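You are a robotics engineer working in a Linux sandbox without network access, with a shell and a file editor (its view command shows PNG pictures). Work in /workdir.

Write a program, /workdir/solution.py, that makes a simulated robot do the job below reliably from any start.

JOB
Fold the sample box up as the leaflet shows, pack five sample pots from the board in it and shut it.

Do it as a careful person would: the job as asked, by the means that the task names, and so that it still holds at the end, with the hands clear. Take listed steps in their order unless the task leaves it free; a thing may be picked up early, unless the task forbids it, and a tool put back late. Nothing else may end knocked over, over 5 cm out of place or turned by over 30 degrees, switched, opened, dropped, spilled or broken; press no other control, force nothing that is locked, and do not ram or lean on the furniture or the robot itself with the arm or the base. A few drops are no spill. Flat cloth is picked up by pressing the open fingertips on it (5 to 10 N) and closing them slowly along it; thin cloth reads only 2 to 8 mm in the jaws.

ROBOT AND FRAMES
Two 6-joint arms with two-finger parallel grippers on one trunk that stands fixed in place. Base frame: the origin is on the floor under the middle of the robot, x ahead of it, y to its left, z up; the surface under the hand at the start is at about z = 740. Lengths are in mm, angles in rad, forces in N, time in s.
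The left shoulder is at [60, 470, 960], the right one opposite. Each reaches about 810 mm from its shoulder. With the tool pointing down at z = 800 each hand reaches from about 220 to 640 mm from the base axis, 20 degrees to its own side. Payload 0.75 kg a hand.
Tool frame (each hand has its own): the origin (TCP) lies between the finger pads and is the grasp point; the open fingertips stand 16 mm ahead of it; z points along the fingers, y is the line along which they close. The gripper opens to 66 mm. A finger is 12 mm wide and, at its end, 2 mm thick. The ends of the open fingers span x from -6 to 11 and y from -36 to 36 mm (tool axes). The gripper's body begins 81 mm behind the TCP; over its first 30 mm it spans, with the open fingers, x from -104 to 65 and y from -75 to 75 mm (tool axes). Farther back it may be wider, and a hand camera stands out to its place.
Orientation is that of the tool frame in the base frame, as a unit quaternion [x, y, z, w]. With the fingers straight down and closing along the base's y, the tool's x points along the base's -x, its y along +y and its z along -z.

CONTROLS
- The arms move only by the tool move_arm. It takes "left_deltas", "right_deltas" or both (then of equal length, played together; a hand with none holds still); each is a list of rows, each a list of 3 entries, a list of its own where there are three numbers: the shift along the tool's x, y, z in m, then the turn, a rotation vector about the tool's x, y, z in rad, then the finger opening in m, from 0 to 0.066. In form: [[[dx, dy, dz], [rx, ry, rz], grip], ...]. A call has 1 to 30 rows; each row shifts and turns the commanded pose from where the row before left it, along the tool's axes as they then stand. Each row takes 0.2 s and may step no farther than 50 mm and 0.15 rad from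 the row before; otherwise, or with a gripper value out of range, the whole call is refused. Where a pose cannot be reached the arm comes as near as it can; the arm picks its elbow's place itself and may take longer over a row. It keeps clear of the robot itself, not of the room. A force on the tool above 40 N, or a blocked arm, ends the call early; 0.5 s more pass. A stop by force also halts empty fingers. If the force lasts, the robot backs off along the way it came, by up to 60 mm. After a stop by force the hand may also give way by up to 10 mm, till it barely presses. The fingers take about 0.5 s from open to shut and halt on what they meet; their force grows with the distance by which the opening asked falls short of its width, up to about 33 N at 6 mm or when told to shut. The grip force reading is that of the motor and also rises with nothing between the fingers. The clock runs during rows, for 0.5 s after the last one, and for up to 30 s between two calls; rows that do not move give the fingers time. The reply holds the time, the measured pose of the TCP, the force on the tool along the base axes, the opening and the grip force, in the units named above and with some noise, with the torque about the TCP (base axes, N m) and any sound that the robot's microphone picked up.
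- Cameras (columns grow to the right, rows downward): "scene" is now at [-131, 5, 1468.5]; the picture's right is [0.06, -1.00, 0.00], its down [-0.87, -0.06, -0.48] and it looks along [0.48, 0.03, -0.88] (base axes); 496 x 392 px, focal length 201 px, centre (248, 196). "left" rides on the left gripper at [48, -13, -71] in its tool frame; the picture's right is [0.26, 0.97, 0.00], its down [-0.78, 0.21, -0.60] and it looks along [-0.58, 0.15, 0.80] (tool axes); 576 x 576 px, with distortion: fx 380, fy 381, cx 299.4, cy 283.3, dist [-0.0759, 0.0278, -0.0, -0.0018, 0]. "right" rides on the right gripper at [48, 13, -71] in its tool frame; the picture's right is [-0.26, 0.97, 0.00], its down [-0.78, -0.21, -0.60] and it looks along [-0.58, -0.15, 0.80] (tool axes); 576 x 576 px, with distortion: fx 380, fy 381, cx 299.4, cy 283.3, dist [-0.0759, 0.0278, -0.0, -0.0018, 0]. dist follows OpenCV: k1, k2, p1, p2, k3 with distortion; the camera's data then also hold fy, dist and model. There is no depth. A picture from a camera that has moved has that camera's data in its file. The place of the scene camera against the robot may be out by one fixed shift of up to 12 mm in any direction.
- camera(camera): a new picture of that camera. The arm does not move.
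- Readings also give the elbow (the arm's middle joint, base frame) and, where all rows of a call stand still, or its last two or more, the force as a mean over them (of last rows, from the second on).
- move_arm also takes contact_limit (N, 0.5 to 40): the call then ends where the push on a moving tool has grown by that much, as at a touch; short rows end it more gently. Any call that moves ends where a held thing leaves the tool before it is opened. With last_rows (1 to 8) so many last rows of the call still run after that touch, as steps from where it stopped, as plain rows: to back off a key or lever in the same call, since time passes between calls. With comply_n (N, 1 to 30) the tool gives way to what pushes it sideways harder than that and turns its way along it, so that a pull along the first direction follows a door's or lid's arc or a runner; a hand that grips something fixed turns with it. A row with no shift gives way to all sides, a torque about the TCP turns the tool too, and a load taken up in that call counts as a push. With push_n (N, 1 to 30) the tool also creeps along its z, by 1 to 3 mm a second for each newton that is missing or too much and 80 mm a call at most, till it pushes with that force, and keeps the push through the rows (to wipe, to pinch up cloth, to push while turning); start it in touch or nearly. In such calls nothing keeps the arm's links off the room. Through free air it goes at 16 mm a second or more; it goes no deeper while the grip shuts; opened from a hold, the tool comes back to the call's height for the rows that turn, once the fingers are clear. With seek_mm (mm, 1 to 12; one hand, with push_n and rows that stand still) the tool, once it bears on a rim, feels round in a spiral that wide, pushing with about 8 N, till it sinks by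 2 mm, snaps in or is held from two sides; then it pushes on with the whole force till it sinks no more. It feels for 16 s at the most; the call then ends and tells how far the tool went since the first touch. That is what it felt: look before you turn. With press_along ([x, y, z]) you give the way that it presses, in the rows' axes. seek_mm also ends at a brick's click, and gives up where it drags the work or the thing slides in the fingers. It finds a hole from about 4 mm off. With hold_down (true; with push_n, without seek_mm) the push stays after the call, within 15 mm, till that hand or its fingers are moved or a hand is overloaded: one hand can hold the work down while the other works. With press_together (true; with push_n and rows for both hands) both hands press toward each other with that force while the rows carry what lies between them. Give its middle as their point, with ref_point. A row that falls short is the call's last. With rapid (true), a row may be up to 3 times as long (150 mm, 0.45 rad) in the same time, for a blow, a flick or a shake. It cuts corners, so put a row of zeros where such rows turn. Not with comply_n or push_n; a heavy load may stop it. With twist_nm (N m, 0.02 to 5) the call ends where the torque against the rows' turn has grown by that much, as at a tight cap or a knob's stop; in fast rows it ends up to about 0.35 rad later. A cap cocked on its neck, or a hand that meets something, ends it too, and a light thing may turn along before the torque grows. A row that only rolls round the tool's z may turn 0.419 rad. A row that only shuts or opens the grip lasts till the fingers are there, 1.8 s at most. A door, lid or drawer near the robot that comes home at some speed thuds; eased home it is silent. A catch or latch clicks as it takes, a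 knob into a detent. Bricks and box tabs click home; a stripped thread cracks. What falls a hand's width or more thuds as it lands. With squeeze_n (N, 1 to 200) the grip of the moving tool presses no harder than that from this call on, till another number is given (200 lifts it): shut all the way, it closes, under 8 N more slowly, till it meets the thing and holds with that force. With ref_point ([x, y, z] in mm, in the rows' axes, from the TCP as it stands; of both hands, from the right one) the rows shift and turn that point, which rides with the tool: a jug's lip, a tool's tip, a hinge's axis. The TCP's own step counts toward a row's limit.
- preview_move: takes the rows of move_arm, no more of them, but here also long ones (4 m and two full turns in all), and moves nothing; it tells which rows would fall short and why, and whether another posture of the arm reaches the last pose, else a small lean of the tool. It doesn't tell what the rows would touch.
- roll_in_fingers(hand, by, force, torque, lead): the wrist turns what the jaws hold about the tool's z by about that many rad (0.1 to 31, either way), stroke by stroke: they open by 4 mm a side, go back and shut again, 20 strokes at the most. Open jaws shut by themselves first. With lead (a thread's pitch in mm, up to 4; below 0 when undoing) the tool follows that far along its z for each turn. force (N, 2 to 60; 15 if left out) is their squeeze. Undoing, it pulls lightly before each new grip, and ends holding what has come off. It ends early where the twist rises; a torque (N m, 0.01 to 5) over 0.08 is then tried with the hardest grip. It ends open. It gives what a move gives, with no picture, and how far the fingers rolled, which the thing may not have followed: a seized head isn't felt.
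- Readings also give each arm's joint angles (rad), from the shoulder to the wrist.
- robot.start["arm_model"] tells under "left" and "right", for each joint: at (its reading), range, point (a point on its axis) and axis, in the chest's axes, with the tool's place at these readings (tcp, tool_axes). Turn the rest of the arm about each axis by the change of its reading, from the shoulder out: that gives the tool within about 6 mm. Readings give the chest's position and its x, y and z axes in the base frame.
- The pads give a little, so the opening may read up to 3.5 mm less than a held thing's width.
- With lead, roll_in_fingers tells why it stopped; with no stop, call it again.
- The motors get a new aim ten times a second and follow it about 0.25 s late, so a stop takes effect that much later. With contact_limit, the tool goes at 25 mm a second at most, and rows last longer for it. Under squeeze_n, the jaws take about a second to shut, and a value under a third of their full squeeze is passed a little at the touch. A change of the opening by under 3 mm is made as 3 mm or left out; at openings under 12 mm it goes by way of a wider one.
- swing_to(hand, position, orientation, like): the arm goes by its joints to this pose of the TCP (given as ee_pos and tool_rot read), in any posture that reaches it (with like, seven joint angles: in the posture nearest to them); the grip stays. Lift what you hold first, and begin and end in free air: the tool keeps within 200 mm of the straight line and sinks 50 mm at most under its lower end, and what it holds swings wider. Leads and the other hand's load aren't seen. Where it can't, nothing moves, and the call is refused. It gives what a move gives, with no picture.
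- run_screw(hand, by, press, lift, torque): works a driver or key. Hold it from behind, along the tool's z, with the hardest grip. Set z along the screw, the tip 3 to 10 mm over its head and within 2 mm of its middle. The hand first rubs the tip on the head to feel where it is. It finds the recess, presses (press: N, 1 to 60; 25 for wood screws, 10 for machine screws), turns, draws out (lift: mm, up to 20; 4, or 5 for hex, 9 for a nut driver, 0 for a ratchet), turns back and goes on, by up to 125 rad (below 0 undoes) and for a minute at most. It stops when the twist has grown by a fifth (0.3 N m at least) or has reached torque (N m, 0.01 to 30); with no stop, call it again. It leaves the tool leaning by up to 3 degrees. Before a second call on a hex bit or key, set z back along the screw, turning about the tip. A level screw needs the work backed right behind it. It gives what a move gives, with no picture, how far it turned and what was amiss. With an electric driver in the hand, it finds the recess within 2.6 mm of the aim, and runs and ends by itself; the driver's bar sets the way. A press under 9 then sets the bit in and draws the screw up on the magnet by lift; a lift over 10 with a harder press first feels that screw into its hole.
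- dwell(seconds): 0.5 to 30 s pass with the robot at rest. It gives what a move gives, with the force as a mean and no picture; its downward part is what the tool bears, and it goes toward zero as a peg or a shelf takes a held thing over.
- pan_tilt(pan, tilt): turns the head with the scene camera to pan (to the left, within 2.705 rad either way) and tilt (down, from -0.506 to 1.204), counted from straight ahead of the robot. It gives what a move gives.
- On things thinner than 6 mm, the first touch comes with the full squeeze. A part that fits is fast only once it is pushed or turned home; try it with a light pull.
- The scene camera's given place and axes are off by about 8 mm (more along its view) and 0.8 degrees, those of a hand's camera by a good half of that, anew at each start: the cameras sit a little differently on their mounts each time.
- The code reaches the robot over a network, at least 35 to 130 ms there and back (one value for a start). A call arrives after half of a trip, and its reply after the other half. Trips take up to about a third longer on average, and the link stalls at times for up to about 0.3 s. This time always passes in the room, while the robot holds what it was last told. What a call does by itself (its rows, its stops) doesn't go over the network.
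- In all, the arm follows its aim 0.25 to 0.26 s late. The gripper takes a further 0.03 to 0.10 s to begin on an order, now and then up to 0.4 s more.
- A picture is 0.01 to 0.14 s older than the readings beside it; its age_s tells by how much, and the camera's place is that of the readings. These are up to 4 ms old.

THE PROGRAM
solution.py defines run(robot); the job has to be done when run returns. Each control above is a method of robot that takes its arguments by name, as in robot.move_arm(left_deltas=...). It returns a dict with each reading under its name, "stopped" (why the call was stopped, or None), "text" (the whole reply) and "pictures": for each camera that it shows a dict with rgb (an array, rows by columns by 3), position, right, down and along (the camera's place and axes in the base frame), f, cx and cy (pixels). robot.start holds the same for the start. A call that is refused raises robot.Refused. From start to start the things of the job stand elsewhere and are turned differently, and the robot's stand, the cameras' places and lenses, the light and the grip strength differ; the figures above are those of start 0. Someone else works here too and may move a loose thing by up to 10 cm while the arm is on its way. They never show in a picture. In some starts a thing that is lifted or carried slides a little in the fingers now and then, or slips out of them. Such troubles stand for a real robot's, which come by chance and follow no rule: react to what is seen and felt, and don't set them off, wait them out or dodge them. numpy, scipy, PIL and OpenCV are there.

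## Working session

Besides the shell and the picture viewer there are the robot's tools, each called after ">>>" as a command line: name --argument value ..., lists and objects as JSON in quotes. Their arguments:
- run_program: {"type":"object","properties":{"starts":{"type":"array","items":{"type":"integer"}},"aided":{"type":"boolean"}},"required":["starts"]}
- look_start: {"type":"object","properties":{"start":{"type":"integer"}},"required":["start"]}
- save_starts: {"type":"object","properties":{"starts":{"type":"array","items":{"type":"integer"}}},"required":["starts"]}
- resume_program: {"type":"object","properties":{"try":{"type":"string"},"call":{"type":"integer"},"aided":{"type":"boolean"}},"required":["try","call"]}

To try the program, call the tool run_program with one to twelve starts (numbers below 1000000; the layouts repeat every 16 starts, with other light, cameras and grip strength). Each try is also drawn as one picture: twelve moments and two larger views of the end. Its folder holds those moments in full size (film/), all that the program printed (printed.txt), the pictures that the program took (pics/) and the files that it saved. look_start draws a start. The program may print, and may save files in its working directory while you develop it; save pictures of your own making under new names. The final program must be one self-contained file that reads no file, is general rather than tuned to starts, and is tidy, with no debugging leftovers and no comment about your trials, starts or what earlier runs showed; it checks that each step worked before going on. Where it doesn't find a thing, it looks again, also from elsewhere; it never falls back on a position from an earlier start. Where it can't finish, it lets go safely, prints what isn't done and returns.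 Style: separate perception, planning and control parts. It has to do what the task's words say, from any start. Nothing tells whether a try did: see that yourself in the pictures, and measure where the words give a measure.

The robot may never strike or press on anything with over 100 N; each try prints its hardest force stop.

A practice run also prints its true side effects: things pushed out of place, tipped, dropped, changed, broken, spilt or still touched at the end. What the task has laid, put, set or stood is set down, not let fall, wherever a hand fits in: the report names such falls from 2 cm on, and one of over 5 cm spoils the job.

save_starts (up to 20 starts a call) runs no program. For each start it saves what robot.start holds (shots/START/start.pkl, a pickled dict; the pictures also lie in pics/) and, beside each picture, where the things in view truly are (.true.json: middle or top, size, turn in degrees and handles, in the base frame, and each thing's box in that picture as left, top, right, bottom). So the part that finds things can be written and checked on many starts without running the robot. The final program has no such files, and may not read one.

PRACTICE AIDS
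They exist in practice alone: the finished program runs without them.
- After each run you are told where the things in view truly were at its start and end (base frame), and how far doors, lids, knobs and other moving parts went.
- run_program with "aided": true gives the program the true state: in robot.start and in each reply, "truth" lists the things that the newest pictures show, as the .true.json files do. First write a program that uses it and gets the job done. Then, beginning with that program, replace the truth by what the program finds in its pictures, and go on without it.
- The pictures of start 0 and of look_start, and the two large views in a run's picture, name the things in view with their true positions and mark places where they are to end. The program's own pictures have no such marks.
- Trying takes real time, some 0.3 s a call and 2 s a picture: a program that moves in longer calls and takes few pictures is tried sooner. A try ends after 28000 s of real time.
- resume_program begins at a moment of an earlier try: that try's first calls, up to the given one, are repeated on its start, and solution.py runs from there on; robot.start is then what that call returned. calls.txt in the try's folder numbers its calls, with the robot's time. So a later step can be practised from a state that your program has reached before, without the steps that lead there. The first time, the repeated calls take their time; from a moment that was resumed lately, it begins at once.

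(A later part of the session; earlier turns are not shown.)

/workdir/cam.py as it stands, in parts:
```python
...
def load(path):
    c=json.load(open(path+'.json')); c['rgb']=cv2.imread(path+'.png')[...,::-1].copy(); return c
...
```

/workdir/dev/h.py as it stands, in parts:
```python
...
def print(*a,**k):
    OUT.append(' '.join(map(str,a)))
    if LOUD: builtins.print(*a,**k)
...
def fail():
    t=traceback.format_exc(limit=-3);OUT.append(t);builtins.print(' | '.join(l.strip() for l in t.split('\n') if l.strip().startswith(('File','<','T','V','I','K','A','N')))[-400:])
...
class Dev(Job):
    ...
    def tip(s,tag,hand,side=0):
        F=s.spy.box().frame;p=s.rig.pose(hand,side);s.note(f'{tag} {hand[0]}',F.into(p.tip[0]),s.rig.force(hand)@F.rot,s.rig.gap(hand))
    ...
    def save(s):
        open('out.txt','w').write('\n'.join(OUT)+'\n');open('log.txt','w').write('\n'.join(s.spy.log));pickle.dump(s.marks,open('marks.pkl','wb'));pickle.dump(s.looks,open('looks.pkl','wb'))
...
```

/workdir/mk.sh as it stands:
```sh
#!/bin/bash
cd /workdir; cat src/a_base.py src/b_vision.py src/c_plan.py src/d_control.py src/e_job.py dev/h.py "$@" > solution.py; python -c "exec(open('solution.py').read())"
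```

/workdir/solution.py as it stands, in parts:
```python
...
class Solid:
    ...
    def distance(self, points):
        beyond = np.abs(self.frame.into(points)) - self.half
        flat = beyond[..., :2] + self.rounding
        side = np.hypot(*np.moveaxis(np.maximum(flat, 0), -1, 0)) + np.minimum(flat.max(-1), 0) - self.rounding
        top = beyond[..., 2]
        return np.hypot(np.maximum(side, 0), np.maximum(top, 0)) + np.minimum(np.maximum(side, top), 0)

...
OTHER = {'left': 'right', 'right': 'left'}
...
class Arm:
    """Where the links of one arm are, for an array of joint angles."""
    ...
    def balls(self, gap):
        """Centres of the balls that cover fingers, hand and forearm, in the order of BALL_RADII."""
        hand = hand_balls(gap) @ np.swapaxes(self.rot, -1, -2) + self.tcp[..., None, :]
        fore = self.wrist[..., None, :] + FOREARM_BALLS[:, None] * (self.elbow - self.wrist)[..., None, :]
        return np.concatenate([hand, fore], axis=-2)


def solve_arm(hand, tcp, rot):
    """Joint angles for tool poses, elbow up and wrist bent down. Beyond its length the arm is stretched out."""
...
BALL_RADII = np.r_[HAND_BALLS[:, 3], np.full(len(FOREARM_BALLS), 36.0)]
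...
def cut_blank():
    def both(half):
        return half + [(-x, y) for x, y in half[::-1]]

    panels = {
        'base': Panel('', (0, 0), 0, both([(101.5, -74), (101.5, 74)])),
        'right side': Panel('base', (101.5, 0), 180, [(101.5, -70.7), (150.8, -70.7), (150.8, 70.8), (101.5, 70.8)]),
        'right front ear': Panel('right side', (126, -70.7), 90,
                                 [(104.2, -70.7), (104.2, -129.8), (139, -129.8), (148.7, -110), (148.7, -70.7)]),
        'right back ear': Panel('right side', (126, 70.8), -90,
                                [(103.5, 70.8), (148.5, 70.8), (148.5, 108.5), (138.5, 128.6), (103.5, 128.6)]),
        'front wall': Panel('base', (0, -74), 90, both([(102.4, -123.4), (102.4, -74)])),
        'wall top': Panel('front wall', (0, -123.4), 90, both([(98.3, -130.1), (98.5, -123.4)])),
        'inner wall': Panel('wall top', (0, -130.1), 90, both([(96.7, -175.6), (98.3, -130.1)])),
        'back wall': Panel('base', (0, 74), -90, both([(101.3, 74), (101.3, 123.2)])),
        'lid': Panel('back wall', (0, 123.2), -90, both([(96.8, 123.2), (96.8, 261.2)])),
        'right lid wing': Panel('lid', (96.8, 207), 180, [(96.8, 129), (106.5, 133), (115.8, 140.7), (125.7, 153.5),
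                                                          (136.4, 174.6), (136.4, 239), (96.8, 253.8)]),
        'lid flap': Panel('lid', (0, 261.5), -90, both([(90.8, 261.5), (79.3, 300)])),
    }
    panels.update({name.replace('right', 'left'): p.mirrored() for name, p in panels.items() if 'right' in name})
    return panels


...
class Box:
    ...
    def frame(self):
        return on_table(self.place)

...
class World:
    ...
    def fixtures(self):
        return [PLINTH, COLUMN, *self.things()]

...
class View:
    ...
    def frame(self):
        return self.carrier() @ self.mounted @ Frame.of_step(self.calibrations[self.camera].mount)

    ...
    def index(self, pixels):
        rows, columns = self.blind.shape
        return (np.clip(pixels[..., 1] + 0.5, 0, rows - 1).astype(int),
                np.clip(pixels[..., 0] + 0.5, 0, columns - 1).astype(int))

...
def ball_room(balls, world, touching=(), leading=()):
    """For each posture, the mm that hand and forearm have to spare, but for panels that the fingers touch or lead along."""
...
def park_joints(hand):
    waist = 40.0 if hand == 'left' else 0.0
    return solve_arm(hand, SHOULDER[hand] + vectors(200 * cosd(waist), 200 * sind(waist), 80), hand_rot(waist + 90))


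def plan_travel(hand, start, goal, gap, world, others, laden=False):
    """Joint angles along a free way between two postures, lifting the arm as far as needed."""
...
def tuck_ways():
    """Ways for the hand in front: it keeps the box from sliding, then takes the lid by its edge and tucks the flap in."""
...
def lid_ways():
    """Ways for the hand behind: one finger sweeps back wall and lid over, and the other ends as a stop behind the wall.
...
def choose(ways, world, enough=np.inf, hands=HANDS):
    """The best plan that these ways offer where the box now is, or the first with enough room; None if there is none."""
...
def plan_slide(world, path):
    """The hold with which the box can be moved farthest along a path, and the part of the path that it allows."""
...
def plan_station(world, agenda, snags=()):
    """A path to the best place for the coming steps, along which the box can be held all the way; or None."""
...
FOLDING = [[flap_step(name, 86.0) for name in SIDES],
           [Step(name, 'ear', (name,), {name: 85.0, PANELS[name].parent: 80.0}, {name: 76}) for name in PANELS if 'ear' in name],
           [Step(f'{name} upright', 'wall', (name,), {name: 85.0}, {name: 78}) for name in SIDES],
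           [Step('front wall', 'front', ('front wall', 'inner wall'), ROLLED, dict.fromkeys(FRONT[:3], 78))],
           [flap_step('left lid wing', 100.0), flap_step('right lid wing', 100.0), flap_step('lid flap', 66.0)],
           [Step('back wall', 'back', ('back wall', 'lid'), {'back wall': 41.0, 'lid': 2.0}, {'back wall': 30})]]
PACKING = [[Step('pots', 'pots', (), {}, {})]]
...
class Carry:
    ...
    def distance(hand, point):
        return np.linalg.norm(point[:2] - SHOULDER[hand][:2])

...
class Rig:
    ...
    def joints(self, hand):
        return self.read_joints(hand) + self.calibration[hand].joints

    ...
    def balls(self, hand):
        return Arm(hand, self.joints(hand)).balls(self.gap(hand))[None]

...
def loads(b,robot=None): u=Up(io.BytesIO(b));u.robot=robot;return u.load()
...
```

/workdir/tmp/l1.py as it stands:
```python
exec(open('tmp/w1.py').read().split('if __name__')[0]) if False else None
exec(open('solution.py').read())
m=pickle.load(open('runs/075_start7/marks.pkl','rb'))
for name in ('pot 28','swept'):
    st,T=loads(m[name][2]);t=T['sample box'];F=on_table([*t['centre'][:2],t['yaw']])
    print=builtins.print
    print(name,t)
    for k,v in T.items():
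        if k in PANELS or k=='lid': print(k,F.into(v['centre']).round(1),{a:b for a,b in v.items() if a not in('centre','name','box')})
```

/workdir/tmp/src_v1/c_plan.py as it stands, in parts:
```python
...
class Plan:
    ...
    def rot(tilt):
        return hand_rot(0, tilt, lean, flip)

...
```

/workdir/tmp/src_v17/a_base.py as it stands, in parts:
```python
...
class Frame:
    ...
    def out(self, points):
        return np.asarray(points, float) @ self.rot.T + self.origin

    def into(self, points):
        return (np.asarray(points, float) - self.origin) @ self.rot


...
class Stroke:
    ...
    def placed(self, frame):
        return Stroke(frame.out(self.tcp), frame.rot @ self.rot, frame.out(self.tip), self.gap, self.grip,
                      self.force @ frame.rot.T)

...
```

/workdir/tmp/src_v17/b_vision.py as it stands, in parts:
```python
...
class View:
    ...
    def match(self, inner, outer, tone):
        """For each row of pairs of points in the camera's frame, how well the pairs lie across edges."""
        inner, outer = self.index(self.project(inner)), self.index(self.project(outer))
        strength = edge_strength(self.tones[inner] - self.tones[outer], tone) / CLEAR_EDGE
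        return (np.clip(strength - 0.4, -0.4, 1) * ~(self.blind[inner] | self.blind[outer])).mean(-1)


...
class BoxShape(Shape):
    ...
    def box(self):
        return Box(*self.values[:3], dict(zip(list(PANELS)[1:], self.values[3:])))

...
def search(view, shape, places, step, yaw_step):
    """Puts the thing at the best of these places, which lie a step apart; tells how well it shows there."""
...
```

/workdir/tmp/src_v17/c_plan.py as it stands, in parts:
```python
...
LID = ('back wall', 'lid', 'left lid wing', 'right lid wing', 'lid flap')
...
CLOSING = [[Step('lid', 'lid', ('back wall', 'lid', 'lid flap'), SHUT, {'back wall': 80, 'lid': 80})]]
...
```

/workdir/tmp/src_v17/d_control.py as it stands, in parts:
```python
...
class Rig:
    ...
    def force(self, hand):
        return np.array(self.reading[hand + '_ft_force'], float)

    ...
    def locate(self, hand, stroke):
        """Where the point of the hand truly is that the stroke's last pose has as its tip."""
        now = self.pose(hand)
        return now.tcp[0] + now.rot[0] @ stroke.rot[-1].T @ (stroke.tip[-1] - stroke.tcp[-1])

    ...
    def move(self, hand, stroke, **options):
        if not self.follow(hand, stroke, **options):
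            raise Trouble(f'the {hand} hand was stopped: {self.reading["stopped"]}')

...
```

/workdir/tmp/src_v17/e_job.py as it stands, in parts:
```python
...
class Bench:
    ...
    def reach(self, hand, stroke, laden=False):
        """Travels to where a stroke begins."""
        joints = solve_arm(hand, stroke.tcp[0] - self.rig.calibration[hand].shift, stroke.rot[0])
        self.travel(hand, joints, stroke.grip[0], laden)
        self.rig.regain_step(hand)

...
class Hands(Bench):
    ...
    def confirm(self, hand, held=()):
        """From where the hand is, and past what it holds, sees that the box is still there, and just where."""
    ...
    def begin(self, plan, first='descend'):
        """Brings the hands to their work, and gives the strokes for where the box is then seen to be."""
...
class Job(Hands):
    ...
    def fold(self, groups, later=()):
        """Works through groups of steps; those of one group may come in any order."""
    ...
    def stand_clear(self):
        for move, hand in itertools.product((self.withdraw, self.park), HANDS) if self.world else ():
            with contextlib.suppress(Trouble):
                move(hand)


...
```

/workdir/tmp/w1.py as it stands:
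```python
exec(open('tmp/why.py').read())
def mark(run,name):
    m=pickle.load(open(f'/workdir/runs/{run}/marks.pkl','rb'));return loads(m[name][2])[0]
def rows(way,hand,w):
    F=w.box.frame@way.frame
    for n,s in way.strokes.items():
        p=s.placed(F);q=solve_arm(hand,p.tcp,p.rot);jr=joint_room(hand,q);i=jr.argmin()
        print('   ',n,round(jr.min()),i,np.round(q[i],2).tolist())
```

```bash
cd /workdir && for s in 85 77; do echo "#### $s"; grep -n "before lid call" runs/112_start$s/out.txt; awk '/== before lid call/{f=1} f' runs/112_start$s/out.txt | cut -c1-170 | head -70; done
```

```text
#### 85
276:== before lid call 625 t 1418 424,111,32 
== before lid call 625 t 1418 424,111,32 
   fit 629 r 0 0.71 [ 0.4 -3.6 -0.3] IW:-6 LID:+7 RLW:+8 LF:+12
   fit 633 l 0 0.66 [-1.7 -1.5 -0.2] IW:-10 LID:+7 RLW:+10 LF:+13
   swept | 437,100,31 RBE:90 BW:90 LID:49 LF:57 LBE:90
   tuck [ 0.7 -1.3  5.9] | 432,114,32 BW:87 LID:86 LF:50
   press [-9.5 -2.  13.1] | 433,115,32 BW:90 LID:84
   tuck [-3.4 -3.4 11.8] | 433,115,32 BW:86 LID:77 LF:84
   tuck [-0.9 -3.6 13.9] | 430,114,34 LF:88
   TROUBLE the flap does not go in behind the front wall | 428,104,34 LID:70 LF:70
   fit 652 l 54 0.45 [-2.5 -3.   2.5] WT:+7 BW:-15 LID:-41 RLW:+10
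   fit 655 s 130.0 0.63 [-18.5  22.4  -0.5] IW:-8 BW:-15 LID:-41 RLW:+10
   fit 658 l 54 0.49 [-6.1  9.3  1.1] WT:+6 IW:-6 BW:-15 LID:-41 RLW:+10
   fit 661 l 54 0.55 [-6.1  8.9  0.1] IW:-6 BW:-15 LID:-41 RLW:+10
   fit 665 l 54 0.49 [-12.5  15.6   1.5] WT:+9 BW:-15 LID:-41 RLW:+10
   fit 668 l 54 0.49 [ 1.5 -1.5  0. ] WT:+9 BW:-15 LID:-41 RLW:+10
   fit 671 l 54 0.52 [-19.6  13.7   7.9] IW:-8 BW:-15 LID:-41 RLW:+10
   found 48.0 50.0 27.0 | 428,104,34 RBE:86 BW:51 LID:48 LF:67 LBE:86
  plan lid left 8 5.6
== before lid' call 671 t 1529 428,104,34 
   fit 676 r 0 0.33 [-13.6  16.4   8.5] IW:-6 RLW:+9 LF:-40
   fit 676 r 40 0.73 [-0.6 -4.4  0.6] IW:-6 RLW:+11 LF:-40
   TROUBLE the box is not where it was | 428,104,34 
   fit 683 l 54 0.64 [-1.4  0.  -0. ] WT:+8 IW:-7 RLW:+11 LF:-41
   found | 428,104,34 
  plan lid left 14 5.6
== before lid'' call 683 t 1589 428,104,34 
   fit 688 r 0 0.61 [-0.8 -6.1 -0. ] FW:+14 WT:+14 LF:-40
   swept | 458,74,36 RBE:107 BW:66 LID:60 RLW:87
   tuck [ 1.6  3.  20.1] | 458,71,35 RBE:123 BW:73 LID:58 RLW:85 LF:131
   STOP 699 move_arm stopped in row 2 (right hand): the held thing left the tool; the commanded pose is now the
   tuck [-2.9 -0.9 21.2] | 472,40,36 RBE:90 BW:69 LF:136
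   tuck [-3.5 -2.8 22.6] | 484,27,39 BW:60 LID:62
   TROUBLE the flap does not go in behind the front wall | 485,9,42 RBE:88 BW:62 LID:57 LF:133
   fit 712 l 54 0.38 [ -3.   34.1 -12. ] WT:+6 IW:-7 RLW:+15 LF:-53
   fit 715 s 130.0 0.63 [-24.3  23.3  -3.9] WT:+6 IW:-7 RLW:+15 LF:-53
   fit 719 l 54 0.53 [-17.  -20.1   0.4] IW:-8 RLW:+15 LF:-53
   fit 722 l 54 0.46 [18.5 11.4  0.4] WT:+12 RLW:+15 LF:-53
   fit 725 s 260.0 0.62 [-23.   20.4  -4.1] IW:-8 RLW:+15 LF:-53
   fit 729 l 54 0.65 [0.4 0.5 0.4] WT:+10 IW:-6 RLW:+15 LF:-53
   fit 734 l 54 0.61 [-18.6  13.3   1.2] IW:-7 RLW:+15 LF:-53
   fit 737 l 54 0.56 [-7.9  9.1  0.1] IW:-8 RLW:+15 LF:-53
   found 48.0 108.7 30.0 | 486,4,46 BW:51 LID:47 LF:80
   station | 486,4,46 
  plan lid left 3 3.0
== before lid''' call 741 t 1762 486,4,46 
   fit 745 r 0 0.54 [-7.3  1.4  0. ] WT:+10 IW:-6 LID:+61 RLW:+15 LF:-44
   fit 745 r 40 0.46 [-36.   29.3   0.3] WT:+6 IW:-6 LID:+61 RLW:+17 LF:-48
   fit 749 l 0 0.37 [-0.1  3.9 -0.4] WT:+7 IW:-6 LID:+64 RLW:+15 LF:-50
   fit 749 l 40 0.35 [24.5 17.  17. ] WT:+7 IW:-6 LID:+60 RLW:+15 LF:-51
   TROUBLE the box is not where it was | 486,4,46 
   fit 757 l 54 0.59 [-14.5 -16.3  -0. ] WT:+7 IW:-6 LID:+58 RLW:+15 LF:-53
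   fit 760 s 130.0 0.69 [-1.5  3.4 -1.7] WT:+8 IW:-6 LID:+65 RLW:+15 LF:-49
   fit 763 l 54 0.48 [-3.  -4.6 -0.1] WT:+7 IW:-6 LID:+61 RLW:+15 LF:-50
   fit 766 l 54 0.61 [-0.7 -0.   0.3] FW:+7 WT:+6 IW:-8 LID:+61 RLW:+12 LF:-42
   found | 486,4,46 
   station | 486,4,46 
  plan lid left 0 3.0
== before lid'''' call 770 t 1835 486,4,46 
   fit 774 r 0 0.50 [-0.3 -6.   0.1] FW:+15 WT:+14 LID:+60 RLW:+14 LF:-51
   fit 774 r 40 0.66 [-1.1 -4.2  0.3] IW:-6 LID:+61 RLW:+15 LF:-48
   fit 778 l 0 0.34 [-1.3 -4.6 -0.2] WT:+7 IW:-6 LID:+60 RLW:+15 LF:-50
   fit 778 l 40 0.34 [22.4 19.4 17.9] WT:+7 IW:-6 LID:+60 RLW:+15 LF:-50
   TROUBLE the box is not where it was | 486,4,46 
   fit 785 r 54 0.47 [-8.5 -5.3  0.3] WT:+8 BW:-6 LID:+60 RLW:+15 LF:-50
   fit 788 s 130.0 0.70 [-1.8  3.5 -1.7] WT:+7 IW:-6 LID:+65 RLW:+15 LF:-49
   fit 791 r 54 0.45 [-37.6  35.2  -2.2] WT:+7 IW:-6 LID:+60 RLW:+15 LF:-51
   fit 794 r 54 0.39 [ 0.6 -1.8 -0.1] WT:+7 IW:-6 LID:+62 RLW:+15 LF:-50
   fit 797 s 260.0 0.70 [-2.1  3.7 -1.8] WT:+7 IW:-6 LID:+65 RLW:+15 LF:-49
   fit 801 r 54 0.69 [-0.4 -5.2  0.4] IW:-6 LID:+61 RLW:+15 LF:-50
   found | 486,4,46 
#### 77
291:== before lid call 720 t 1724 416,142,31 
== before lid call 720 t 1724 416,142,31 
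   fit 724 r 0 0.65 [-3.9 -4.8 -0.4] WT:+13 LF:+8
   fit 728 l 0 0.69 [-2.2 -8.2 -0.6] WT:+8 IW:-11 RLW:+9 LF:+10
   swept | 431,126,31 RBE:90 BW:91 LID:47 LBE:90
   tuck [ 0.5 -0.9  4.6] | 421,141,32 BW:87 LID:86 LF:53
   press [-8.5 -2.9 10.5] | 422,143,32 IW:98 BW:90 LID:84 LF:51
   fit 742 l 54 0.45 [-15.3  26.1  -0.5] WT:+9 IW:-8 BW:+40 LID:+42 LF:+33 LS:-6 LLW:-11
   fit 745 s 130.0 0.71 [-2.9 -6.9  0.6] WT:+9 IW:-8 BW:+42 LID:+32 LF:+33 LLW:-11
   fit 748 l 54 0.69 [ 4.3 -9.2 -0.3] WT:+10 IW:-8 BW:+44 LID:+35 LF:+33 LLW:-11
   seen 95.2 0.0 90.0 | 422,143,32 RBE:86 BW:52 LID:49 LF:57 LBE:88
   TROUBLE the lid may not have stayed | 422,143,32 
   fit 753 l 54 0.84 [-0.6 -5.4 -0.2] WT:+8 IW:-11 BW:+38 LID:+41 LF:+33 LLW:-11
   fit 757 l 54 0.43 [ 13.7 -30.   -0.3] WT:+8 IW:-9 BW:+38 LID:+41 LF:+33 LLW:-11
   fit 760 l 54 0.59 [-1.4 -4.4 -0.3] WT:+11 IW:-7 BW:+38 LID:+41 LF:+33 LLW:-11
   fit 763 l 54 0.76 [-3.  -5.2 -0.3] WT:+8 IW:-11 BW:+38 LID:+41 LF:+33 LLW:-11
   found 52.0 47.8 63.0 | 422,143,32 
   station [389.  152.8  31.7] | 422,143,32 
   fit 770 l 0 0.63 [-4.1 -3.5 -0.2] WT:+8 IW:-9 LLW:-11
   the wall is no 1.9 | 421,142,32 
   fit 778 l 54 0.81 [ 0.5 -4.4 -0.9] WT:+8 IW:-11 LF:+7 LLW:-8
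  plan lid left 11 5.6
== before lid' call 778 t 1903 394,155,32 
   fit 783 r 0 0.60 [-3.4 -5.9 -0.4] WT:+14 LLW:-11
   swept | 422,129,35 RBE:110 BW:66 LID:60 RLW:89
   tuck [ 3.9  5.6 19.3] | 422,125,34 RBE:126 BW:73 LID:57 RLW:85 LF:130
   tuck [ 3.4  1.8 16.4] | 433,100,34 RBE:89 BW:71 LF:136
   STOP 795 move_arm stopped in row 6 (right hand): the held thing left the tool; the commanded pose is now the
   tuck [ 4.2  2.4 17.7] | 454,72,40 BW:44 LID:73
   TROUBLE the flap does not go in behind the front wall | 460,54,44 RBE:87 BW:53 LID:60 LF:134
   fit 807 l 54 0.29 [-15.9  39.7 -20.4] WT:+11 LF:-17 LLW:-11
   fit 810 s 130.0 0.69 [-2.  -3.7  0.7] WT:+9 IW:-7 LF:-17 LLW:-11
   fit 813 l 54 0.58 [-6.1 -5.2 -0.3] WT:+9 IW:-11 LF:-17 LLW:-11
   fit 816 l 54 0.65 [-6.1 -5.  -0.8] WT:+10 IW:-10 LF:-17 LLW:-11
   fit 819 l 54 0.65 [-3.2 -3.4 -0.5] WT:+12 IW:-7 LF:-17 LLW:-11
   found 52.0 45.7 60.0 | 458,52,46 BW:49 LID:49 LF:80
   station [409.8 138.6  30.5] | 458,52,46 
   fit 827 r 0 0.64 [-5.6 -2.6  0.8] WT:+8 IW:-10 LF:-20 LLW:-11
   the wall is no 1.9 | 456,50,46 LS:89
   fit 835 l 54 0.72 [-1.7 -4.  -0.2] WT:+8 IW:-10 LID:-6 LF:-19 LFE:+8 LLW:-6
  plan lid left -1 5.6
== before lid'' call 835 t 2076 410,139,31 
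   fit 840 r 0 0.69 [-4.6 -3.5  0.5] WT:+6 IW:-8 LF:-20 LLW:-11
   fit 844 l 0 0.77 [-4.1  1.3 -0.1] WT:+9 IW:-8 LF:-20 LLW:-11
   swept | 411,138,31 RBE:89 BW:84 LID:68 RLW:87
   tuck [-0.2 -1.6 11.3] | 410,142,31 LID:77 LF:85
   tuck [ 1.  -0.9 12.6] | 406,142,32 LF:90
   tuck [ 0.9 -1.1  3. ] | 401,140,33 BW:86 LID:82 LF:92
   press [1.6 0.7 2.8] | 401,139,33 BW:90 LID:89 LF:91
   fit 862 l 54 0.83 [-4.7 -2.4 -0.6] WT:+15 IW:-8 LLW:-10
   seen 87.7 89.1 89.9 | 401,139,33 BW:87
== lid call 862 t 2166 401,139,33 
```

```bash
cd /workdir && cat > tmp/lidstat.py <<'E'
import re,glob,numpy as np,sys
for f in sorted(glob.glob('runs/1*_start*/out.txt')):
    if int(f.split('/')[1][:3])<int(sys.argv[1]): continue
    L=open(f).read().split('\n')
    for i,l in enumerate(L):
        m=re.match(r"== before lid call (\d+) t \d+ (-?\d+),(-?\d+),(-?\d+)",l)
        if not m: continue
        p=np.array(list(map(float,m.groups()[1:])))
        plan=L[i-1].strip()
        fits=[];rest=[]
        for l2 in L[i+1:i+14]:
            if l2.startswith('=='): break
            m2=re.match(r'\s+swept \| (-?\d+),(-?\d+),(-?\d+) (.*)',l2)
            if m2:
                q=np.array(list(map(float,m2.groups()[:3])));a=np.radians(p[2]);R=np.array([[np.cos(a),-np.sin(a)],[np.sin(a),np.cos(a)]])
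                d=(q-p)[:2]@R; lid=re.search(r'LID:(\d+)',m2[4]);bw=re.search(r'BW:(\d+)',m2[4])
                rest.append(f'slide {d.round()} LID {lid and lid[1]} BW {bw and bw[1]}')
            m3=re.match(r'\s+(tuck|press) \[(.*)\]',l2)
            if m3: rest.append(m3[1][0]+m3[2].split()[-1])
            m4=re.match(r'\s+fit \d+ (\w) 0 ([\d.]+) \[(.*?)\]',l2)
            if m4 and not rest:
                a=np.radians(p[2]);R=np.array([[np.cos(a),-np.sin(a)],[np.sin(a),np.cos(a)]])
                fits.append(m4[1]+str((np.array(list(map(float,m4[3].split())))[:2]@R).round()))
        print(f.split('/')[1],m[1],p.astype(int),plan[9:],*fits,*rest)
E
python tmp/lidstat.py 104
```

```text
104_start0 839 [438  73  -5] left 19 0.0 r[1. 3.] l[2. 2.] slide [ 0. -1.] LID 64 BW 90 t0.3 p3.1
104_start4 805 [333 124 -32] left 20 0.0 r[-1.  8.] l[3. 7.] slide [-1.  1.] LID 60 BW 90 t1.8 p3.
104_start8 787 [349 124 -31] left 20 0.0 r[-4. -0.] l[ 2. -4.] slide [ 1. -1.] LID 50 BW 90 t0.2 p2.2
104_start9 596 [343 133 -33] left 20 0.0 r[-3. -1.] l[-2. -5.] slide [ 0. -2.] LID 50 BW 90 t1.2 p2.5
107_start17 622 [336 104 -32] left 20 0.0 r[-3.  4.] l[ 1. -1.] slide [0. 5.] LID 50 BW 90 t2.4 p2.5
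107_start19 697 [356 135 -18] left 15 0.0 r[3. 2.] l[ 5. -1.] slide [ 1. -1.] LID 50 BW 91 t-0.5 p3.4
107_start21 625 [386 107   1] left 16 0.0 r[-4. -2.] l[-5.  2.]
107_start22 566 [315 150   3] left 19 0.0 r[-2. -4.] l[-2. -3.] slide [ 3. -1.] LID 58 BW 90 t0.6 p3.3
107_start23 542 [322 146   3] left 18 0.0 r[-4. -1.] l[-7.  1.] slide [ 3. -3.] LID 50 BW 91 t0. p2.2
107_start26 711 [329  91 -33] left 12 0.0 r[-10.  -3.] l[-5. -5.] slide [1. 1.] LID 50 BW 91 t3.4 p2.9
107_start27 738 [315 137  -3] left 17 0.0 r[ 4. -2.] l[ 6. -7.] slide [ 3. -2.] LID 50 BW 91 t-0.7 p3.6
107_start28 539 [340 135 -17] left 20 0.0 r[-6.  4.] l[-6.  1.] slide [0. 0.] LID 62 BW 90 t0. p1.9
107_start30 575 [377 111  19] left 17 3.0 r[3. 4.] l[0. 0.] slide [0. 0.] LID 61 BW 90 t13.2 p16.3
107_start31 631 [362 123 -31] left 20 0.0 r[-4. -4.] l[-4. -3.]
108_start32 591 [389 112 -35] left 20 0.0 r[-3.  4.] l[2. 4.] slide [0. 1.] LID 56 BW 90 t-1.2 p3.2
108_start34 676 [336 133   8] left 20 0.0 r[-2. -2.] l[-6. -3.] slide [ 4. -5.] LID 58 BW 90 t1. p1.7
108_start35 636 [327 133 -13] left 11 0.0 r[4. 3.] l[4. 2.] slide [0. 0.] LID 60 BW 90 t0.3 p2.7
108_start36 621 [376  96 -18] left 20 0.0 r[0. 7.] l[4. 2.] slide [-0.  1.] LID 60 BW 90 t0.1 p2.8
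108_start39 604 [323 154  -1] left 15 0.0 r[-3.  0.] l[-7.  2.] slide [0. 0.] LID 61 BW 90 t0.2 p2.7
108_start41 588 [336 136 -33] left 20 0.0 r[-3. -1.] l[ 0. -3.] slide [-1.  1.] LID 61 BW 90 t2.4 p2.5
108_start46 650 [373 116  20] left 17 3.0 r[4. 2.] l[1. 1.] slide [  6. -12.] LID 55 BW 91 t6.9 p13.4 t3.1 p3.5
110_start49 661 [316 141 -24] left 12 0.0 r[-1.  1.] l[1. 0.] slide [0. 0.] LID 61 BW 90 t0.2 p3.
110_start51 602 [326 147 -15] left 19 0.0 r[ 3. -3.]
110_start53 632 [355 117   4] left 20 0.0 r[-1. -0.] l[-0.  2.] slide [ 4. -4.] LID 55 BW 90 t1.5 p1.7
110_start54 582 [319 144   7] left 16 0.0 r[-0. -3.] l[-0. -3.] slide [ 4. -5.] LID 59 BW 90 t1.6 p15.8 t-0.6 p1.2
110_start55 593 [323 151   0] left 15 0.0 r[-2.  3.] l[-4.  3.] slide [ 3. -2.] LID 60 BW 90 t-0.5 p1.9
110_start56 637 [354 108 -38] left 20 0.0 r[-3. -1.] l[ 1. -3.] slide [-0. -1.] LID 57 BW 90 t3.2 p3.1
110_start58 657 [336  99 -34] left 19 0.0 r[-6. -7.] l[-5. -7.] slide [-0. -1.] LID 58 BW 90 t3.6 p3.1
110_start59 673 [315 133   0] left 15 0.0 r[ 4. -3.] l[ 4. -6.] slide [ 2. -2.] LID 61 BW 90 t1.8 p2.7
110_start60 576 [346 131 -36] left 20 0.0 r[-8.  2.] l[-7. -2.] slide [0. 0.] LID 60 BW 90 t0.9 p2.3
110_start61 647 [319 147   5] left 7 0.0 r[-4. -2.] l[-1. -4.] slide [ 5. -2.] LID 60 BW 90 t-0.2 p1.8
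110_start62 639 [308 132  -5] left 18 0.0 r[0. 4.] l[1. 3.] slide [ 1. -3.] LID 60 BW 90 t0.2 p3.4
110_start63 731 [314 133  -4] left 15 0.0 r[-8. -5.] l[-6. -1.] slide [ 0. -2.] LID 59 BW 90 t0.5 p2.1
112_start69 575 [390 106  -2] left 13 0.0 r[-2. -3.] l[-3. -3.] slide [ 2. -2.] LID 58 BW 90 t1.8 p2.8
112_start76 649 [346 126 -38] left 19 0.0 r[-10.   3.] l[-7. -1.] slide [-1.  1.] LID 57 BW 90 t23. t2.1 p2.6
112_start77 720 [416 142  31] left 16 3.0 r[-6. -2.] l[-6. -6.] slide [  5. -21.] LID 47 BW 91 t4.6 p10.5
112_start79 658 [358 129 -34] left 20 0.0 r[-6.  2.] l[-4. -4.] slide [ 1. -1.] LID 58 BW 90 t1.3 p2.1
112_start83 596 [362 128 -23] left 11 0.0 r[ 2. -1.] l[ 5. -3.] slide [1. 0.] LID 62 BW 90 t0.3 p2.3
112_start85 625 [424 111  32] left 17 3.0 r[-2. -3.] l[-2. -0.] slide [  5. -16.] LID 49 BW 90 t5.9 p13.1 t11.8 t13.9
112_start88 592 [328  66 -37] left 20 0.0 r[-4.  2.] l[ 1. -3.] slide [1. 1.] LID 60 BW 90 t2.6 p19.9 t2. p19.8 t1.7 p21.3
```

```bash
cd /workdir && sed -n 626,650p runs/112_start85/log.txt; ls runs/112_start85/pics | awk -F_ '$1>0' | tail -n +1 | tr '\n' ' ' | cut -c1-1500; sed -n 620,650p runs/112_start85/calls.txt
```

```text
626 move_arm r [488.9  11.6 857.1] F[-4. -3.  1.] g34.6 28
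627 swing_to  0
628 dwell  0
629 camera  0
630 move_arm l [293.6 324.2 951.5] F[0. 0. 2.] g21.8 10
631 swing_to  0
632 dwell  0
633 camera  0
634 move_arm r [482.7  20.9 784.3] F[-3. -3.  2.] g34.6 7
635 move_arm l [367.9 202.9 814.3] F[-4.  3.  2.] g65.8 30
636 move_arm l [394.7 168.4 808.5] F[-0.  4.  3.] g61.2 13
637 move_arm r [460.8  52.1 860.9] F[1. 1. 2.] g34.3 28
638 move_arm r [460.3  61.5 831.1] F[ 1. -1.  6.] g34.3 14
639 move_arm r [465.3  46.9 816.4] F[-7. -7. 13.] g34.6 12
640 move_arm r [462.9  52.8 861.4] F[-0.  0. -2.] g34.6 6
641 move_arm r [461.6  64.9 837.9] F[-1. -5. 12.] g35.0 14
642 move_arm r [462.   52.3 860.7] F[-0.  0. -3.] g34.6 6
643 move_arm r [460.8  66.7 837.6] F[ 1. -4. 14.] g35.0 14
644 move_arm r [461.4  53.3 858.9] F[ 1.  1. -3.] g34.6 6
645 move_arm l [384.3 196.3 884.8] F[ 2. -2. -1.] g64.6 12
646 swing_to  0
647 move_arm r [449.6  30.9 938.3] F[ 5.  6. -1.] g52.3 12
648 swing_to  0
649 move_arm r [ 261.  -463.2 1041.2] F[3. 0. 1.] g52.3 26
650 move_arm l [ 385.6  220.  1036.8] F[-6.  4. -3.] g64.6 23
007_scene.json 007_scene.png 011_left.json 011_left.png 016_left.json 016_left.png 020_left.json 020_left.png 024_left.json 024_left.png 031_right.json 031_right.png 038_right.json 038_right.png 042_right.json 042_right.png 046_right.json 046_right.png 050_scene.json 050_scene.png 055_left.json 055_left.png 089_left.json 089_left.png 093_scene.json 093_scene.png 098_left.json 098_left.png 106_left.json 106_left.png 111_left.json 111_left.png 129_left.json 129_left.png 134_left.json 134_left.png 137_left.json 137_left.png 143_left.json 143_left.png 163_left.json 163_left.png 168_left.json 168_left.png 189_left.json 189_left.png 194_left.json 194_left.png 215_left.json 215_left.png 220_left.json 220_left.png 242_left.json 242_left.png 247_left.json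 247_left.png 269_left.json 269_left.png 273_left.json 273_left.png 276_left.json 276_left.png 281_left.json 281_left.png 297_left.json 297_left.png 301_left.json 301_left.png 306_left.json 306_left.png 310_left.json 310_left.png 316_left.json 316_left.png 319_scene.json 319_scene.png 323_left.json 323_left.png 330_left.json 330_left.png 338_left.json 338_left.png 374_left.json 374_left.png 377_scene.json 377_scene.png 381_left.json 381_left.png 388_left.json 388_left.png 392_left.json 392_left.png 420_left.json 420_left.png 424_left.json 424_left.png 451_left.json 451_left.png 455_left.json 455_left.png 477_left.json 477_left.png 481_scene.json 481_scene.png 485_left.json 485_left.png 492_left.json 492_left.png 497_left.json 497_left
620 1408.7 s move_arm
621 1409.7 s dwell
622 1409.8 s camera
623 1416.6 s move_arm
624 1417.7 s dwell
625 1417.7 s camera
626 1425.0 s move_arm
627 1425.7 s swing_to
628 1426.8 s dwell
629 1426.8 s camera
630 1429.5 s move_arm
631 1430.7 s swing_to
632 1431.8 s dwell
633 1431.8 s camera
634 1433.8 s move_arm
635 1440.4 s move_arm
636 1443.8 s move_arm
637 1449.9 s move_arm
638 1453.3 s move_arm
639 1456.2 s move_arm
640 1458.0 s move_arm
641 1461.3 s move_arm
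642 1463.1 s move_arm
643 1466.5 s move_arm
644 1468.2 s move_arm
645 1471.4 s move_arm
646 1472.1 s swing_to
647 1475.1 s move_arm
648 1475.8 s swing_to
649 1481.6 s move_arm
650 1486.9 s move_arm
```

```bash
cd /workdir && cat dev/l1.py; python - <<'E'
import pickle,builtins
exec(open('/workdir/solution.py').read())
m=pickle.load(open('/workdir/runs/112_start85/marks.pkl','rb'))
st,T=loads(m['before lid'][2])
for k in ('sample box','lid','back wall','front wall'): builtins.print(k,T[k])
w=st['world']
p=choose(lid_ways(),w,15)
builtins.print(p.hand,p.merit,p.way.cost,lid_ways().index(p.way),p.partner.hand,p.partner.merit,p.partner.way.cost,tuck_ways().index(p.partner.way))
E
```

```text
MOST_TROUBLES=4
class Lab(Dev):
    first=True
    def fold_lid(s,plan,step):
        if not Lab.first: return Dev.fold_lid(s,plan,step)
        Lab.first=False
        rig, back, front = s.rig, plan.hand, plan.partner.hand
        tucking = s.begin(plan.partner)
        s.reach(back, s.placed(plan)['descend'])
        s.confirm(back)
        sweeping = s.placed(plan)
        rig.move(front, tucking['descend'])
        rig.move(back, sweeping['descend'] + sweeping['sweep'])
        s.note('swept');rig.wait(6)
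        rig.move(front, tucking['around'][:8]);rig.move(back, sweeping['leave']);rig.wait(3);s.note('left')
def run(robot):
    j=Lab(robot);j.troubles=0
    try: j.fold(CLOSING);j.stand_clear()
    except Exception: fail()
    finally: j.save()
sample box {'name': 'sample box', 'centre': [424.0, 111.0, 741.0], 'size': [203.0, 148.0, 3.0], 'yaw': 32.0, 'tilt': 0, 'foot_top_z': [740.0, 743.0]}
lid {'name': 'sample box lid', 'centre': [338.0, 250.0, 819.0], 'moves': 'turns', 'axis': [0.85, 0.53, 0.0], 'pivot': [366.0, 206.0, 774.0], 'now': 0.0, 'shut_open': [90.0, 0.0]}
back wall {'name': 'sample box back wall', 'centre': [375.0, 190.0, 758.0], 'moves': 'turns', 'axis': [0.85, 0.53, 0.0], 'pivot': [385.0, 174.0, 741.0], 'now': 40.9, 'shut_open': [90.0, 0.0]}
front wall {'name': 'sample box front wall', 'centre': [463.0, 48.0, 766.0], 'moves': 'turns', 'axis': [-0.85, -0.53, 0.0], 'pivot': [463.0, 48.0, 741.0], 'now': 89.5, 'shut_open': [90.0, 0.0]}
left 17.0 3.0 1 right 14.4 5.6 4
```

```bash
cd /workdir && cat > dev/l3.py <<'E'
MOST_TROUBLES=4
class Lab(Dev):
    def st(s,tag,front,back,fs,bs):
        t=s.spy.truth['sample box'];F=s.F0
        print('  ',tag,'box',F.into(t['centre']).round(1),'tilt',t['tilt'],t['foot_top_z'],'front',F.into(s.rig.locate(front,fs)).round(1),(s.rig.force(front)@F.rot).round(),
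              'back',F.into(s.rig.locate(back,bs)).round(1),'aim',F.into(bs.tip[-1]).round(),(s.rig.force(back)@F.rot).round(),'BW',s.spy.truth['back wall']['now'],'LID',s.spy.truth['lid']['now'])
    def fold_lid(s,plan,step):
        rig, back, front = s.rig, plan.hand, plan.partner.hand
        s.F0=s.spy.box().frame
        tucking = s.begin(plan.partner)
        s.reach(back, s.placed(plan)['descend'])
        s.confirm(back)
        sweeping = s.placed(plan)
        rig.move(front, tucking['descend'])
        rig.move(back, sweeping['descend'])
        sw=sweeping['sweep']
        for rows in np.array_split(np.arange(len(sw)),13):
            rig.move(back,sw[rows]);s.st('sw',front,back,tucking['descend'],sw[rows])
            if rows[0]>22: s.spy.camera(camera='scene');s.spy.camera(camera=front)
        raise SystemError
def run(robot):
    j=Lab(robot);j.troubles=0
    try: j.fold(CLOSING);j.stand_clear()
    except Exception: fail()
    finally: j.save()
E
./mk.sh dev/l3.py
```

```text
(no output)
```

>>> resume_program --try "112_start85" --call 625 --aided true

```text
start 85: the program ran to its end; ended at 1451 s after 33 calls; force stops 2, the hardest at 42 N; side effects: sample box front is still touched; sample box lid is still touched; picture: runs/113_start85/film.png
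truly, at the start (base frame, mm): sample box middle [301.0, 221.0, 741.0], turned 27.0 degrees; sample pot middle [240.0, -67.0, 761.0], turned 65.0 degrees; sample box inside top [300.0, 223.0, 743.0], turned 27.0 degrees; sample pot middle [318.0, -219.0, 761.0], turned -3.0 degrees; sample pot middle [370.0, -144.0, 761.0], turned 14.0 degrees; sample pot middle [331.0, -69.0, 761.0], turned 48.0 degrees; sample pot middle [279.0, -143.0, 761.0], turned 31.0 degrees; sample box front wall middle [345.0, 133.0, 741.0], turned to -0.0 degrees (shut 90.0, open 0.0); sample box wall top middle [358.0, 108.0, 741.0], turned to -0.0 degrees (shut 90.0, open 0.0); sample box inner wall middle [370.0, 84.0, 741.0], turned to -0.0 degrees (shut 90.0, open 0.0); sample box left front ear middle [234.0, 75.0, 741.0], turned to -0.0 degrees (shut 90.0, open 0.0); sample box left side middle [188.0, 164.0, 741.0], turned to 0.0 degrees (shut 90.0, open 0.0); sample box right front ear middle [458.0, 189.0, 741.0], turned to -0.0 degrees (shut 90.0, open 0.0); board middle [315.0, -125.0, 744.0], turned 27.0 degrees; sample box right side middle [413.0, 278.0, 741.0], turned to 0.0 degrees (shut 90.0, open 0.0); sample box back wall middle [256.0, 309.0, 741.0], turned to -0.0 degrees (shut 90.0, open 0.0)
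truly, at the end (base frame, mm): sample box middle [437.0, 100.0, 741.0], turned 31.0 degrees; sample pot middle [466.0, 151.0, 755.0], turned 139.0 degrees; sample box inside top [436.0, 102.0, 743.0], turned 31.0 degrees; sample pot middle [497.0, 103.0, 755.0], turned 77.0 degrees; sample pot middle [439.0, 102.0, 755.0], turned 133.0 degrees; sample pot middle [378.0, 98.0, 755.0], turned -31.0 degrees; sample pot middle [405.0, 52.0, 755.0], turned 43.0 degrees; sample box front wall middle [475.0, 37.0, 766.0], turned to 90.0 degrees (shut 90.0, open 0.0); sample box wall top middle [474.0, 40.0, 791.0], turned to 82.7 degrees (shut 90.0, open 0.0); sample box inner wall middle [472.0, 43.0, 767.0], turned to 96.4 degrees (shut 90.0, open 0.0); sample box back wall middle [399.0, 163.0, 766.0], turned to 90.5 degrees (shut 90.0, open 0.0); sample box lid middle [427.0, 117.0, 834.0], turned to 50.2 degrees (shut 90.0, open 0.0); sample box right front ear middle [536.0, 77.0, 766.0], turned to 89.6 degrees (shut 90.0, open 0.0); sample box right back ear middle [464.0, 199.0, 766.0], turned to 90.1 degrees (shut 90.0, open 0.0); sample box left back ear middle [337.0, 122.0, 767.0], turned to 90.1 degrees (shut 90.0, open 0.0); sample box lid flap middle [464.0, 55.0, 872.0], turned to 56.9 degrees (shut 90.0, open 0.0)
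truly, parts that move: sample box front wall turns from 90 (shut) to 0 (open) degrees: -0 at the start, -0.1 to 90.7 on the way, 90 at the end; sample box wall top turns from 90 (shut) to 0 (open) degrees: -0 at the start, -0.1 to 98.1 on the way, 82.7 at the end; sample box inner wall turns from 90 (shut) to 0 (open) degrees: -0 at the start, -2 to 109.7 on the way, 96.4 at the end; sample box left front ear turns from 90 (shut) to 0 (open) degrees: -0 at the start, -19.2 to 150.8 on the way, 89.9 at the end; sample box left side turns from 90 (shut) to 0 (open) degrees: 0 at the start, 0 to 144.8 on the way, 88.7 at the end; sample box right front ear turns from 90 (shut) to 0 (open) degrees: -0 at the start, -20.4 to 145.4 on the way, 89.6 at the end; sample box right side turns from 90 (shut) to 0 (open) degrees: 0 at the start, 0 to 145.3 on the way, 89.2 at the end; sample box back wall turns from 90 (shut) to 0 (open) degrees: -0 at the start, -0.8 to 90.6 on the way, 90.5 at the end
Traceback (most recent call last): | File "solution.py", line 2813, in run | File "solution.py", line 2574, in fold | File "solution.py", line 2810, in fold_lid
```

```bash
cd /workdir; cut -c1-220 runs/113_start85/out.txt | head -40; ls runs/113_start85/pics | tail -30 | tr '\n' ' '
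```

```text
/workdir/runs/112_start85/marks.pkl
resume before lid 1417.7 1417.7
  plan lid left 17 3.0
== before lid' call 625 t 1418 424,111,32 RS:89 RFE:90 RBE:85 FW:90 WT:83 IW:96 BW:41 RLW:90 LF:54 LS:89 LFE:90 LBE:85 LLW:99
   fit 629 r 0 0.71 [ 0.2 -3.7 -0.2] IW:-6 LID:+7 RLW:+8 LF:+12
   fit 633 l 0 0.59 [-2.2 -1.4 -0.2] IW:-9 LID:+7 RLW:+10 LF:+13
   fit 633 l 40 0.36 [23.5 19.2  2.1] WT:+7 IW:-7 LID:+7 RLW:+10 LF:+12
   sw box [ 0.6 -2.8  1. ] tilt 0 [740.0, 743.0] front [ -1.3 -82.1  35.8] [-2. -0.  2.] back [  0.2 210.6 105.4] aim [ -2. 210. 105.] [-2.  3.  1.] BW 40.9 LID 0.2
   sw box [ 0.6 -2.8  1. ] tilt 0 [740.0, 743.0] front [ -1.1 -82.   35.7] [-3. -2.  2.] back [ -0.8 173.3 140.6] aim [ -2. 171. 141.] [ 0.  1. -2.] BW 40.9 LID 1.4
   sw box [ 0.6 -2.8  1. ] tilt 0 [740.0, 743.0] front [ -1.1 -82.   35.7] [-2. -0.  2.] back [ -0.8 132.5 160.3] aim [ -2. 132. 161.] [-1.  2.  0.] BW 40.9 LID 3.2
   sw box [ 0.6 -2.8  1. ] tilt 0 [740.0, 743.0] front [ -1.  -82.   35.7] [-3. -1.  0.] back [ -1.3  89.9 170.3] aim [ -2.  89. 171.] [-2.  4. -2.] BW 40.9 LID 4.9
   sw box [ 0.6 -2.8  1. ] tilt 0 [740.0, 743.0] front [ -0.9 -82.   35.6] [-2. -1.  1.] back [ -2.5  74.5 146.5] aim [ -2.  74. 147.] [-0. -0.  2.] BW 85.9 LID 5.9
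   sw box [ 0.6 -2.8  1. ] tilt 0 [740.0, 743.0] front [ -0.9 -82.   35.5] [-2. -2.  2.] back [ -3.7  75.4 109.2] aim [ -2.  75. 111.] [-0.  1.  2.] BW 86.4 LID 5.4
   sw box [ 0.6 -2.8  1. ] tilt 0 [740.0, 743.0] front [ -0.8 -82.   35.5] [-2.  0.  2.] back [-2.7 72.5 85.5] aim [-2. 71. 87.] [-1.  4.  2.] BW 88.7 LID 5.1
   sw box [ 2.7 -5.2  1. ] tilt 0 [740.0, 743.0] front [  0.1 -84.3  35.3] [-1. -2.  2.] back [ 0.1 64.7 85.2] aim [-2. 61. 86.] [-1.  5.  3.] BW 90.5 LID 9.0
   sw box [  3.9 -10.7   1. ] tilt 0 [740.0, 743.0] front [  1.9 -89.3  35.3] [-2. -2.  2.] back [ 1.  55.9 84.8] aim [-2. 52. 86.] [-2.  7.  3.] BW 90.6 LID 14.2
   sw box [  5.7 -15.4   1. ] tilt 0 [740.0, 743.0] front [  3.5 -94.1  35.2] [-2. -3.  1.] back [ 2.6 46.4 83.6] aim [-2. 42. 85.] [-1.  8.  3.] BW 90.6 LID 21.5
   sw box [  5.7 -15.4   3. ] tilt 1 [740.0, 745.0] front [  3.7 -94.4  35.2] [-2. -3.  3.] back [ 2.4 37.2 81.9] aim [-2. 33. 85.] [-2.  7.  2.] BW 90.6 LID 35.1
   sw box [  5.2 -16.2   1. ] tilt 0 [740.0, 743.0] front [  3.8 -94.4  35.2] [-2. -3.  2.] back [ 2.2 79.5 37.3] aim [-2. 76. 40.] [1. 4. 3.] BW 90.6 LID 50.2
   sw box [  5.2 -16.2   1. ] tilt 0 [740.0, 743.0] front [  3.8 -94.4  35.1] [-3. -4.  2.] back [ 1.6 76.7 37.9] aim [-2. 73. 40.] [0. 4. 3.] BW 90.5 LID 50.2
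Traceback (most recent call last):
  File "solution.py", line 2813, in run
    try: j.fold(CLOSING);j.stand_clear()
         ~~~~~~^^^^^^^^^
  File "solution.py", line 2574, in fold
    getattr(self, 'fold_' + step.kind)(plan, step)
    ~~~~~~~~~~~~~~~~~~~~~~~~~~~~~~~~~~^^^^^^^^^^^^
  File "solution.py", line 2810, in fold_lid
    raise SystemError
SystemError

685_scene.json 685_scene.png 689_right.json 689_right.png 693_left.json 693_left.png 705_scene.json 705_scene.png 706_right.json 706_right.png 708_scene.json 708_scene.png 709_right.json 709_right.png 711_scene.json 711_scene.png 712_right.json 712_right.png 714_scene.json 714_scene.png 715_right.json 715_right.png 717_scene.json 717_scene.png 718_right.json 718_right.png 
```

```bash
cd /workdir && grep -n "==\|TROUBLE\|station" runs/112_start78/out.txt | tail -32 | cut -c1-150; cat > tmp/t1.py <<'E'
import pickle,builtins
exec(open('/workdir/solution.py').read())
m=pickle.load(open('/workdir/runs/112_start78/marks.pkl','rb'))
k=list(m)[-1];builtins.print(k)
st,T=loads(m[k][2]);w=st['world'];rig=st['rig'];done=st['done']
agenda=[g for g in ([s for s in g if s.name not in done] for g in FOLDING+PACKING+CLOSING) if g]
path=plan_station(w,agenda);builtins.print(w.box.place,path[-1],w.leaflet,w.board)
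plan,part=plan_slide(w,path);builtins.print(plan.hand,plan.merit,plan.way.cost,plan.way.touching,part[-1])
s=plan.way.strokes['descend'].placed(w.box.frame@plan.way.frame)
h=plan.hand
goal=solve_arm(h,s.tcp[0]-rig.calibration[h].shift,s.rot[0]);start=rig.joints(h)
builtins.print(start.round(2).tolist(),goal.round(2).tolist())
others=Arm(OTHER[h],park_joints(OTHER[h])).balls(66.)[None]
for j in (start,goal,goal-.12*np.eye(6)[1],goal-.25*np.eye(6)[1],goal-.4*np.eye(6)[1]):
    b=Arm(h,j).balls(66.);builtins.print(ball_room(b,w),ball_room(Arm(h,j).balls(40.),w),Arm(h,j).tcp,[round((so.distance(b)-BALL_RADII).min()) for so in w.fixtures()[2:5]])
try: plan_travel(h,start,goal,66.,w,others);builtins.print('ok66')
except Trouble as t: builtins.print(t)
try: plan_travel(h,start,goal,40.,w,others);builtins.print('ok40')
except Trouble as t: builtins.print(t)
E
python tmp/t1.py
```

```text
127:== before lid flap call 307 t 760 646,216,84 
138:== lid flap call 340 t 844 647,215,84 
140:== before left lid wing call 340 t 844 647,215,84 
150:== left lid wing call 370 t 933 643,214,85 
152:== before right lid wing call 370 t 933 643,214,85 
162:== right lid wing call 401 t 1018 638,210,84 
163:   station [ 309.9  141.3 -365.1] | 638,210,84 
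164:   TROUBLE there is no free way for the left arm | 638,210,84 
167:   station [ 310.8  155.8 -360.3] | 638,210,84 
168:   TROUBLE there is no free way for the left arm | 638,210,84 
171:   station [ 311.3  155.9 -360.3] | 638,210,84 
172:   TROUBLE there is no free way for the left arm | 638,210,84 
175:   station [ 310.7  140.6 -365.3] | 638,210,84 
176:   TROUBLE there is no free way for the left arm | 638,210,84 
179:   station [ 311.1  140.7 -365.3] | 638,210,84 
180:   TROUBLE there is no free way for the left arm | 638,210,84 
183:   station [ 311.   155.9 -360.3] | 638,210,84 
184:   TROUBLE there is no free way for the left arm | 638,210,84 
187:   station [ 311.1  155.9 -360.3] | 638,210,84 
188:   TROUBLE there is no free way for the left arm | 638,210,84 
191:   station [ 311.2  156.1 -360.3] | 638,210,84 
192:   TROUBLE there is no free way for the left arm | 638,210,84 
195:   station [ 311.3  156.1 -360.3] | 638,210,84 
196:   TROUBLE there is no free way for the left arm | 638,210,84 
199:   station [ 310.7  140.8 -365.2] | 638,210,84 
200:   TROUBLE there is no free way for the left arm | 638,210,84 
203:   station [ 311.2  155.9 -360.3] | 638,210,84 
204:   TROUBLE there is no free way for the left arm | 638,210,84 
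207:   station [ 310.8  156.  -360.2] | 638,210,84 
208:   TROUBLE there is no free way for the left arm | 638,210,84 
211:   station [ 310.8  155.8 -360.3] | 638,210,84 
212:   TROUBLE there is no free way for the left arm | 638,210,84 
right lid wing
[ 639.9  216.3 -275.1] [ 309.9  141.3 -365.1] [629.7 618.3 -95. ] [ 378.6 -115.6   98.5]
left 13.333333333333332 6.666666666666667 ('right side',) [ 309.9  141.3 -365.1]
[-0.51, 0.76, 0.63, -0.02, 2.02, -0.08] [-0.27, 0.81, 1.07, 0.08, 0.92, -0.22]
164.96326280456248 164.96326280456248 [ 488.1  227.4 1000.5] [320, 173, 275]
3.6100250930645785 3.6100250930645785 [652.5 318.5 847. ] [335, 12, 86]
2.409068176651523 2.409068176651523 [661.3 316.  921. ] [369, 10, 153]
50.23905752327127 50.23905752327127 [ 661.1  316.1 1001.7] [414, 35, 229]
130.92344270267043 130.92344270267043 [ 648.4  319.6 1094. ] [474, 87, 319]
ok66
ok40
```

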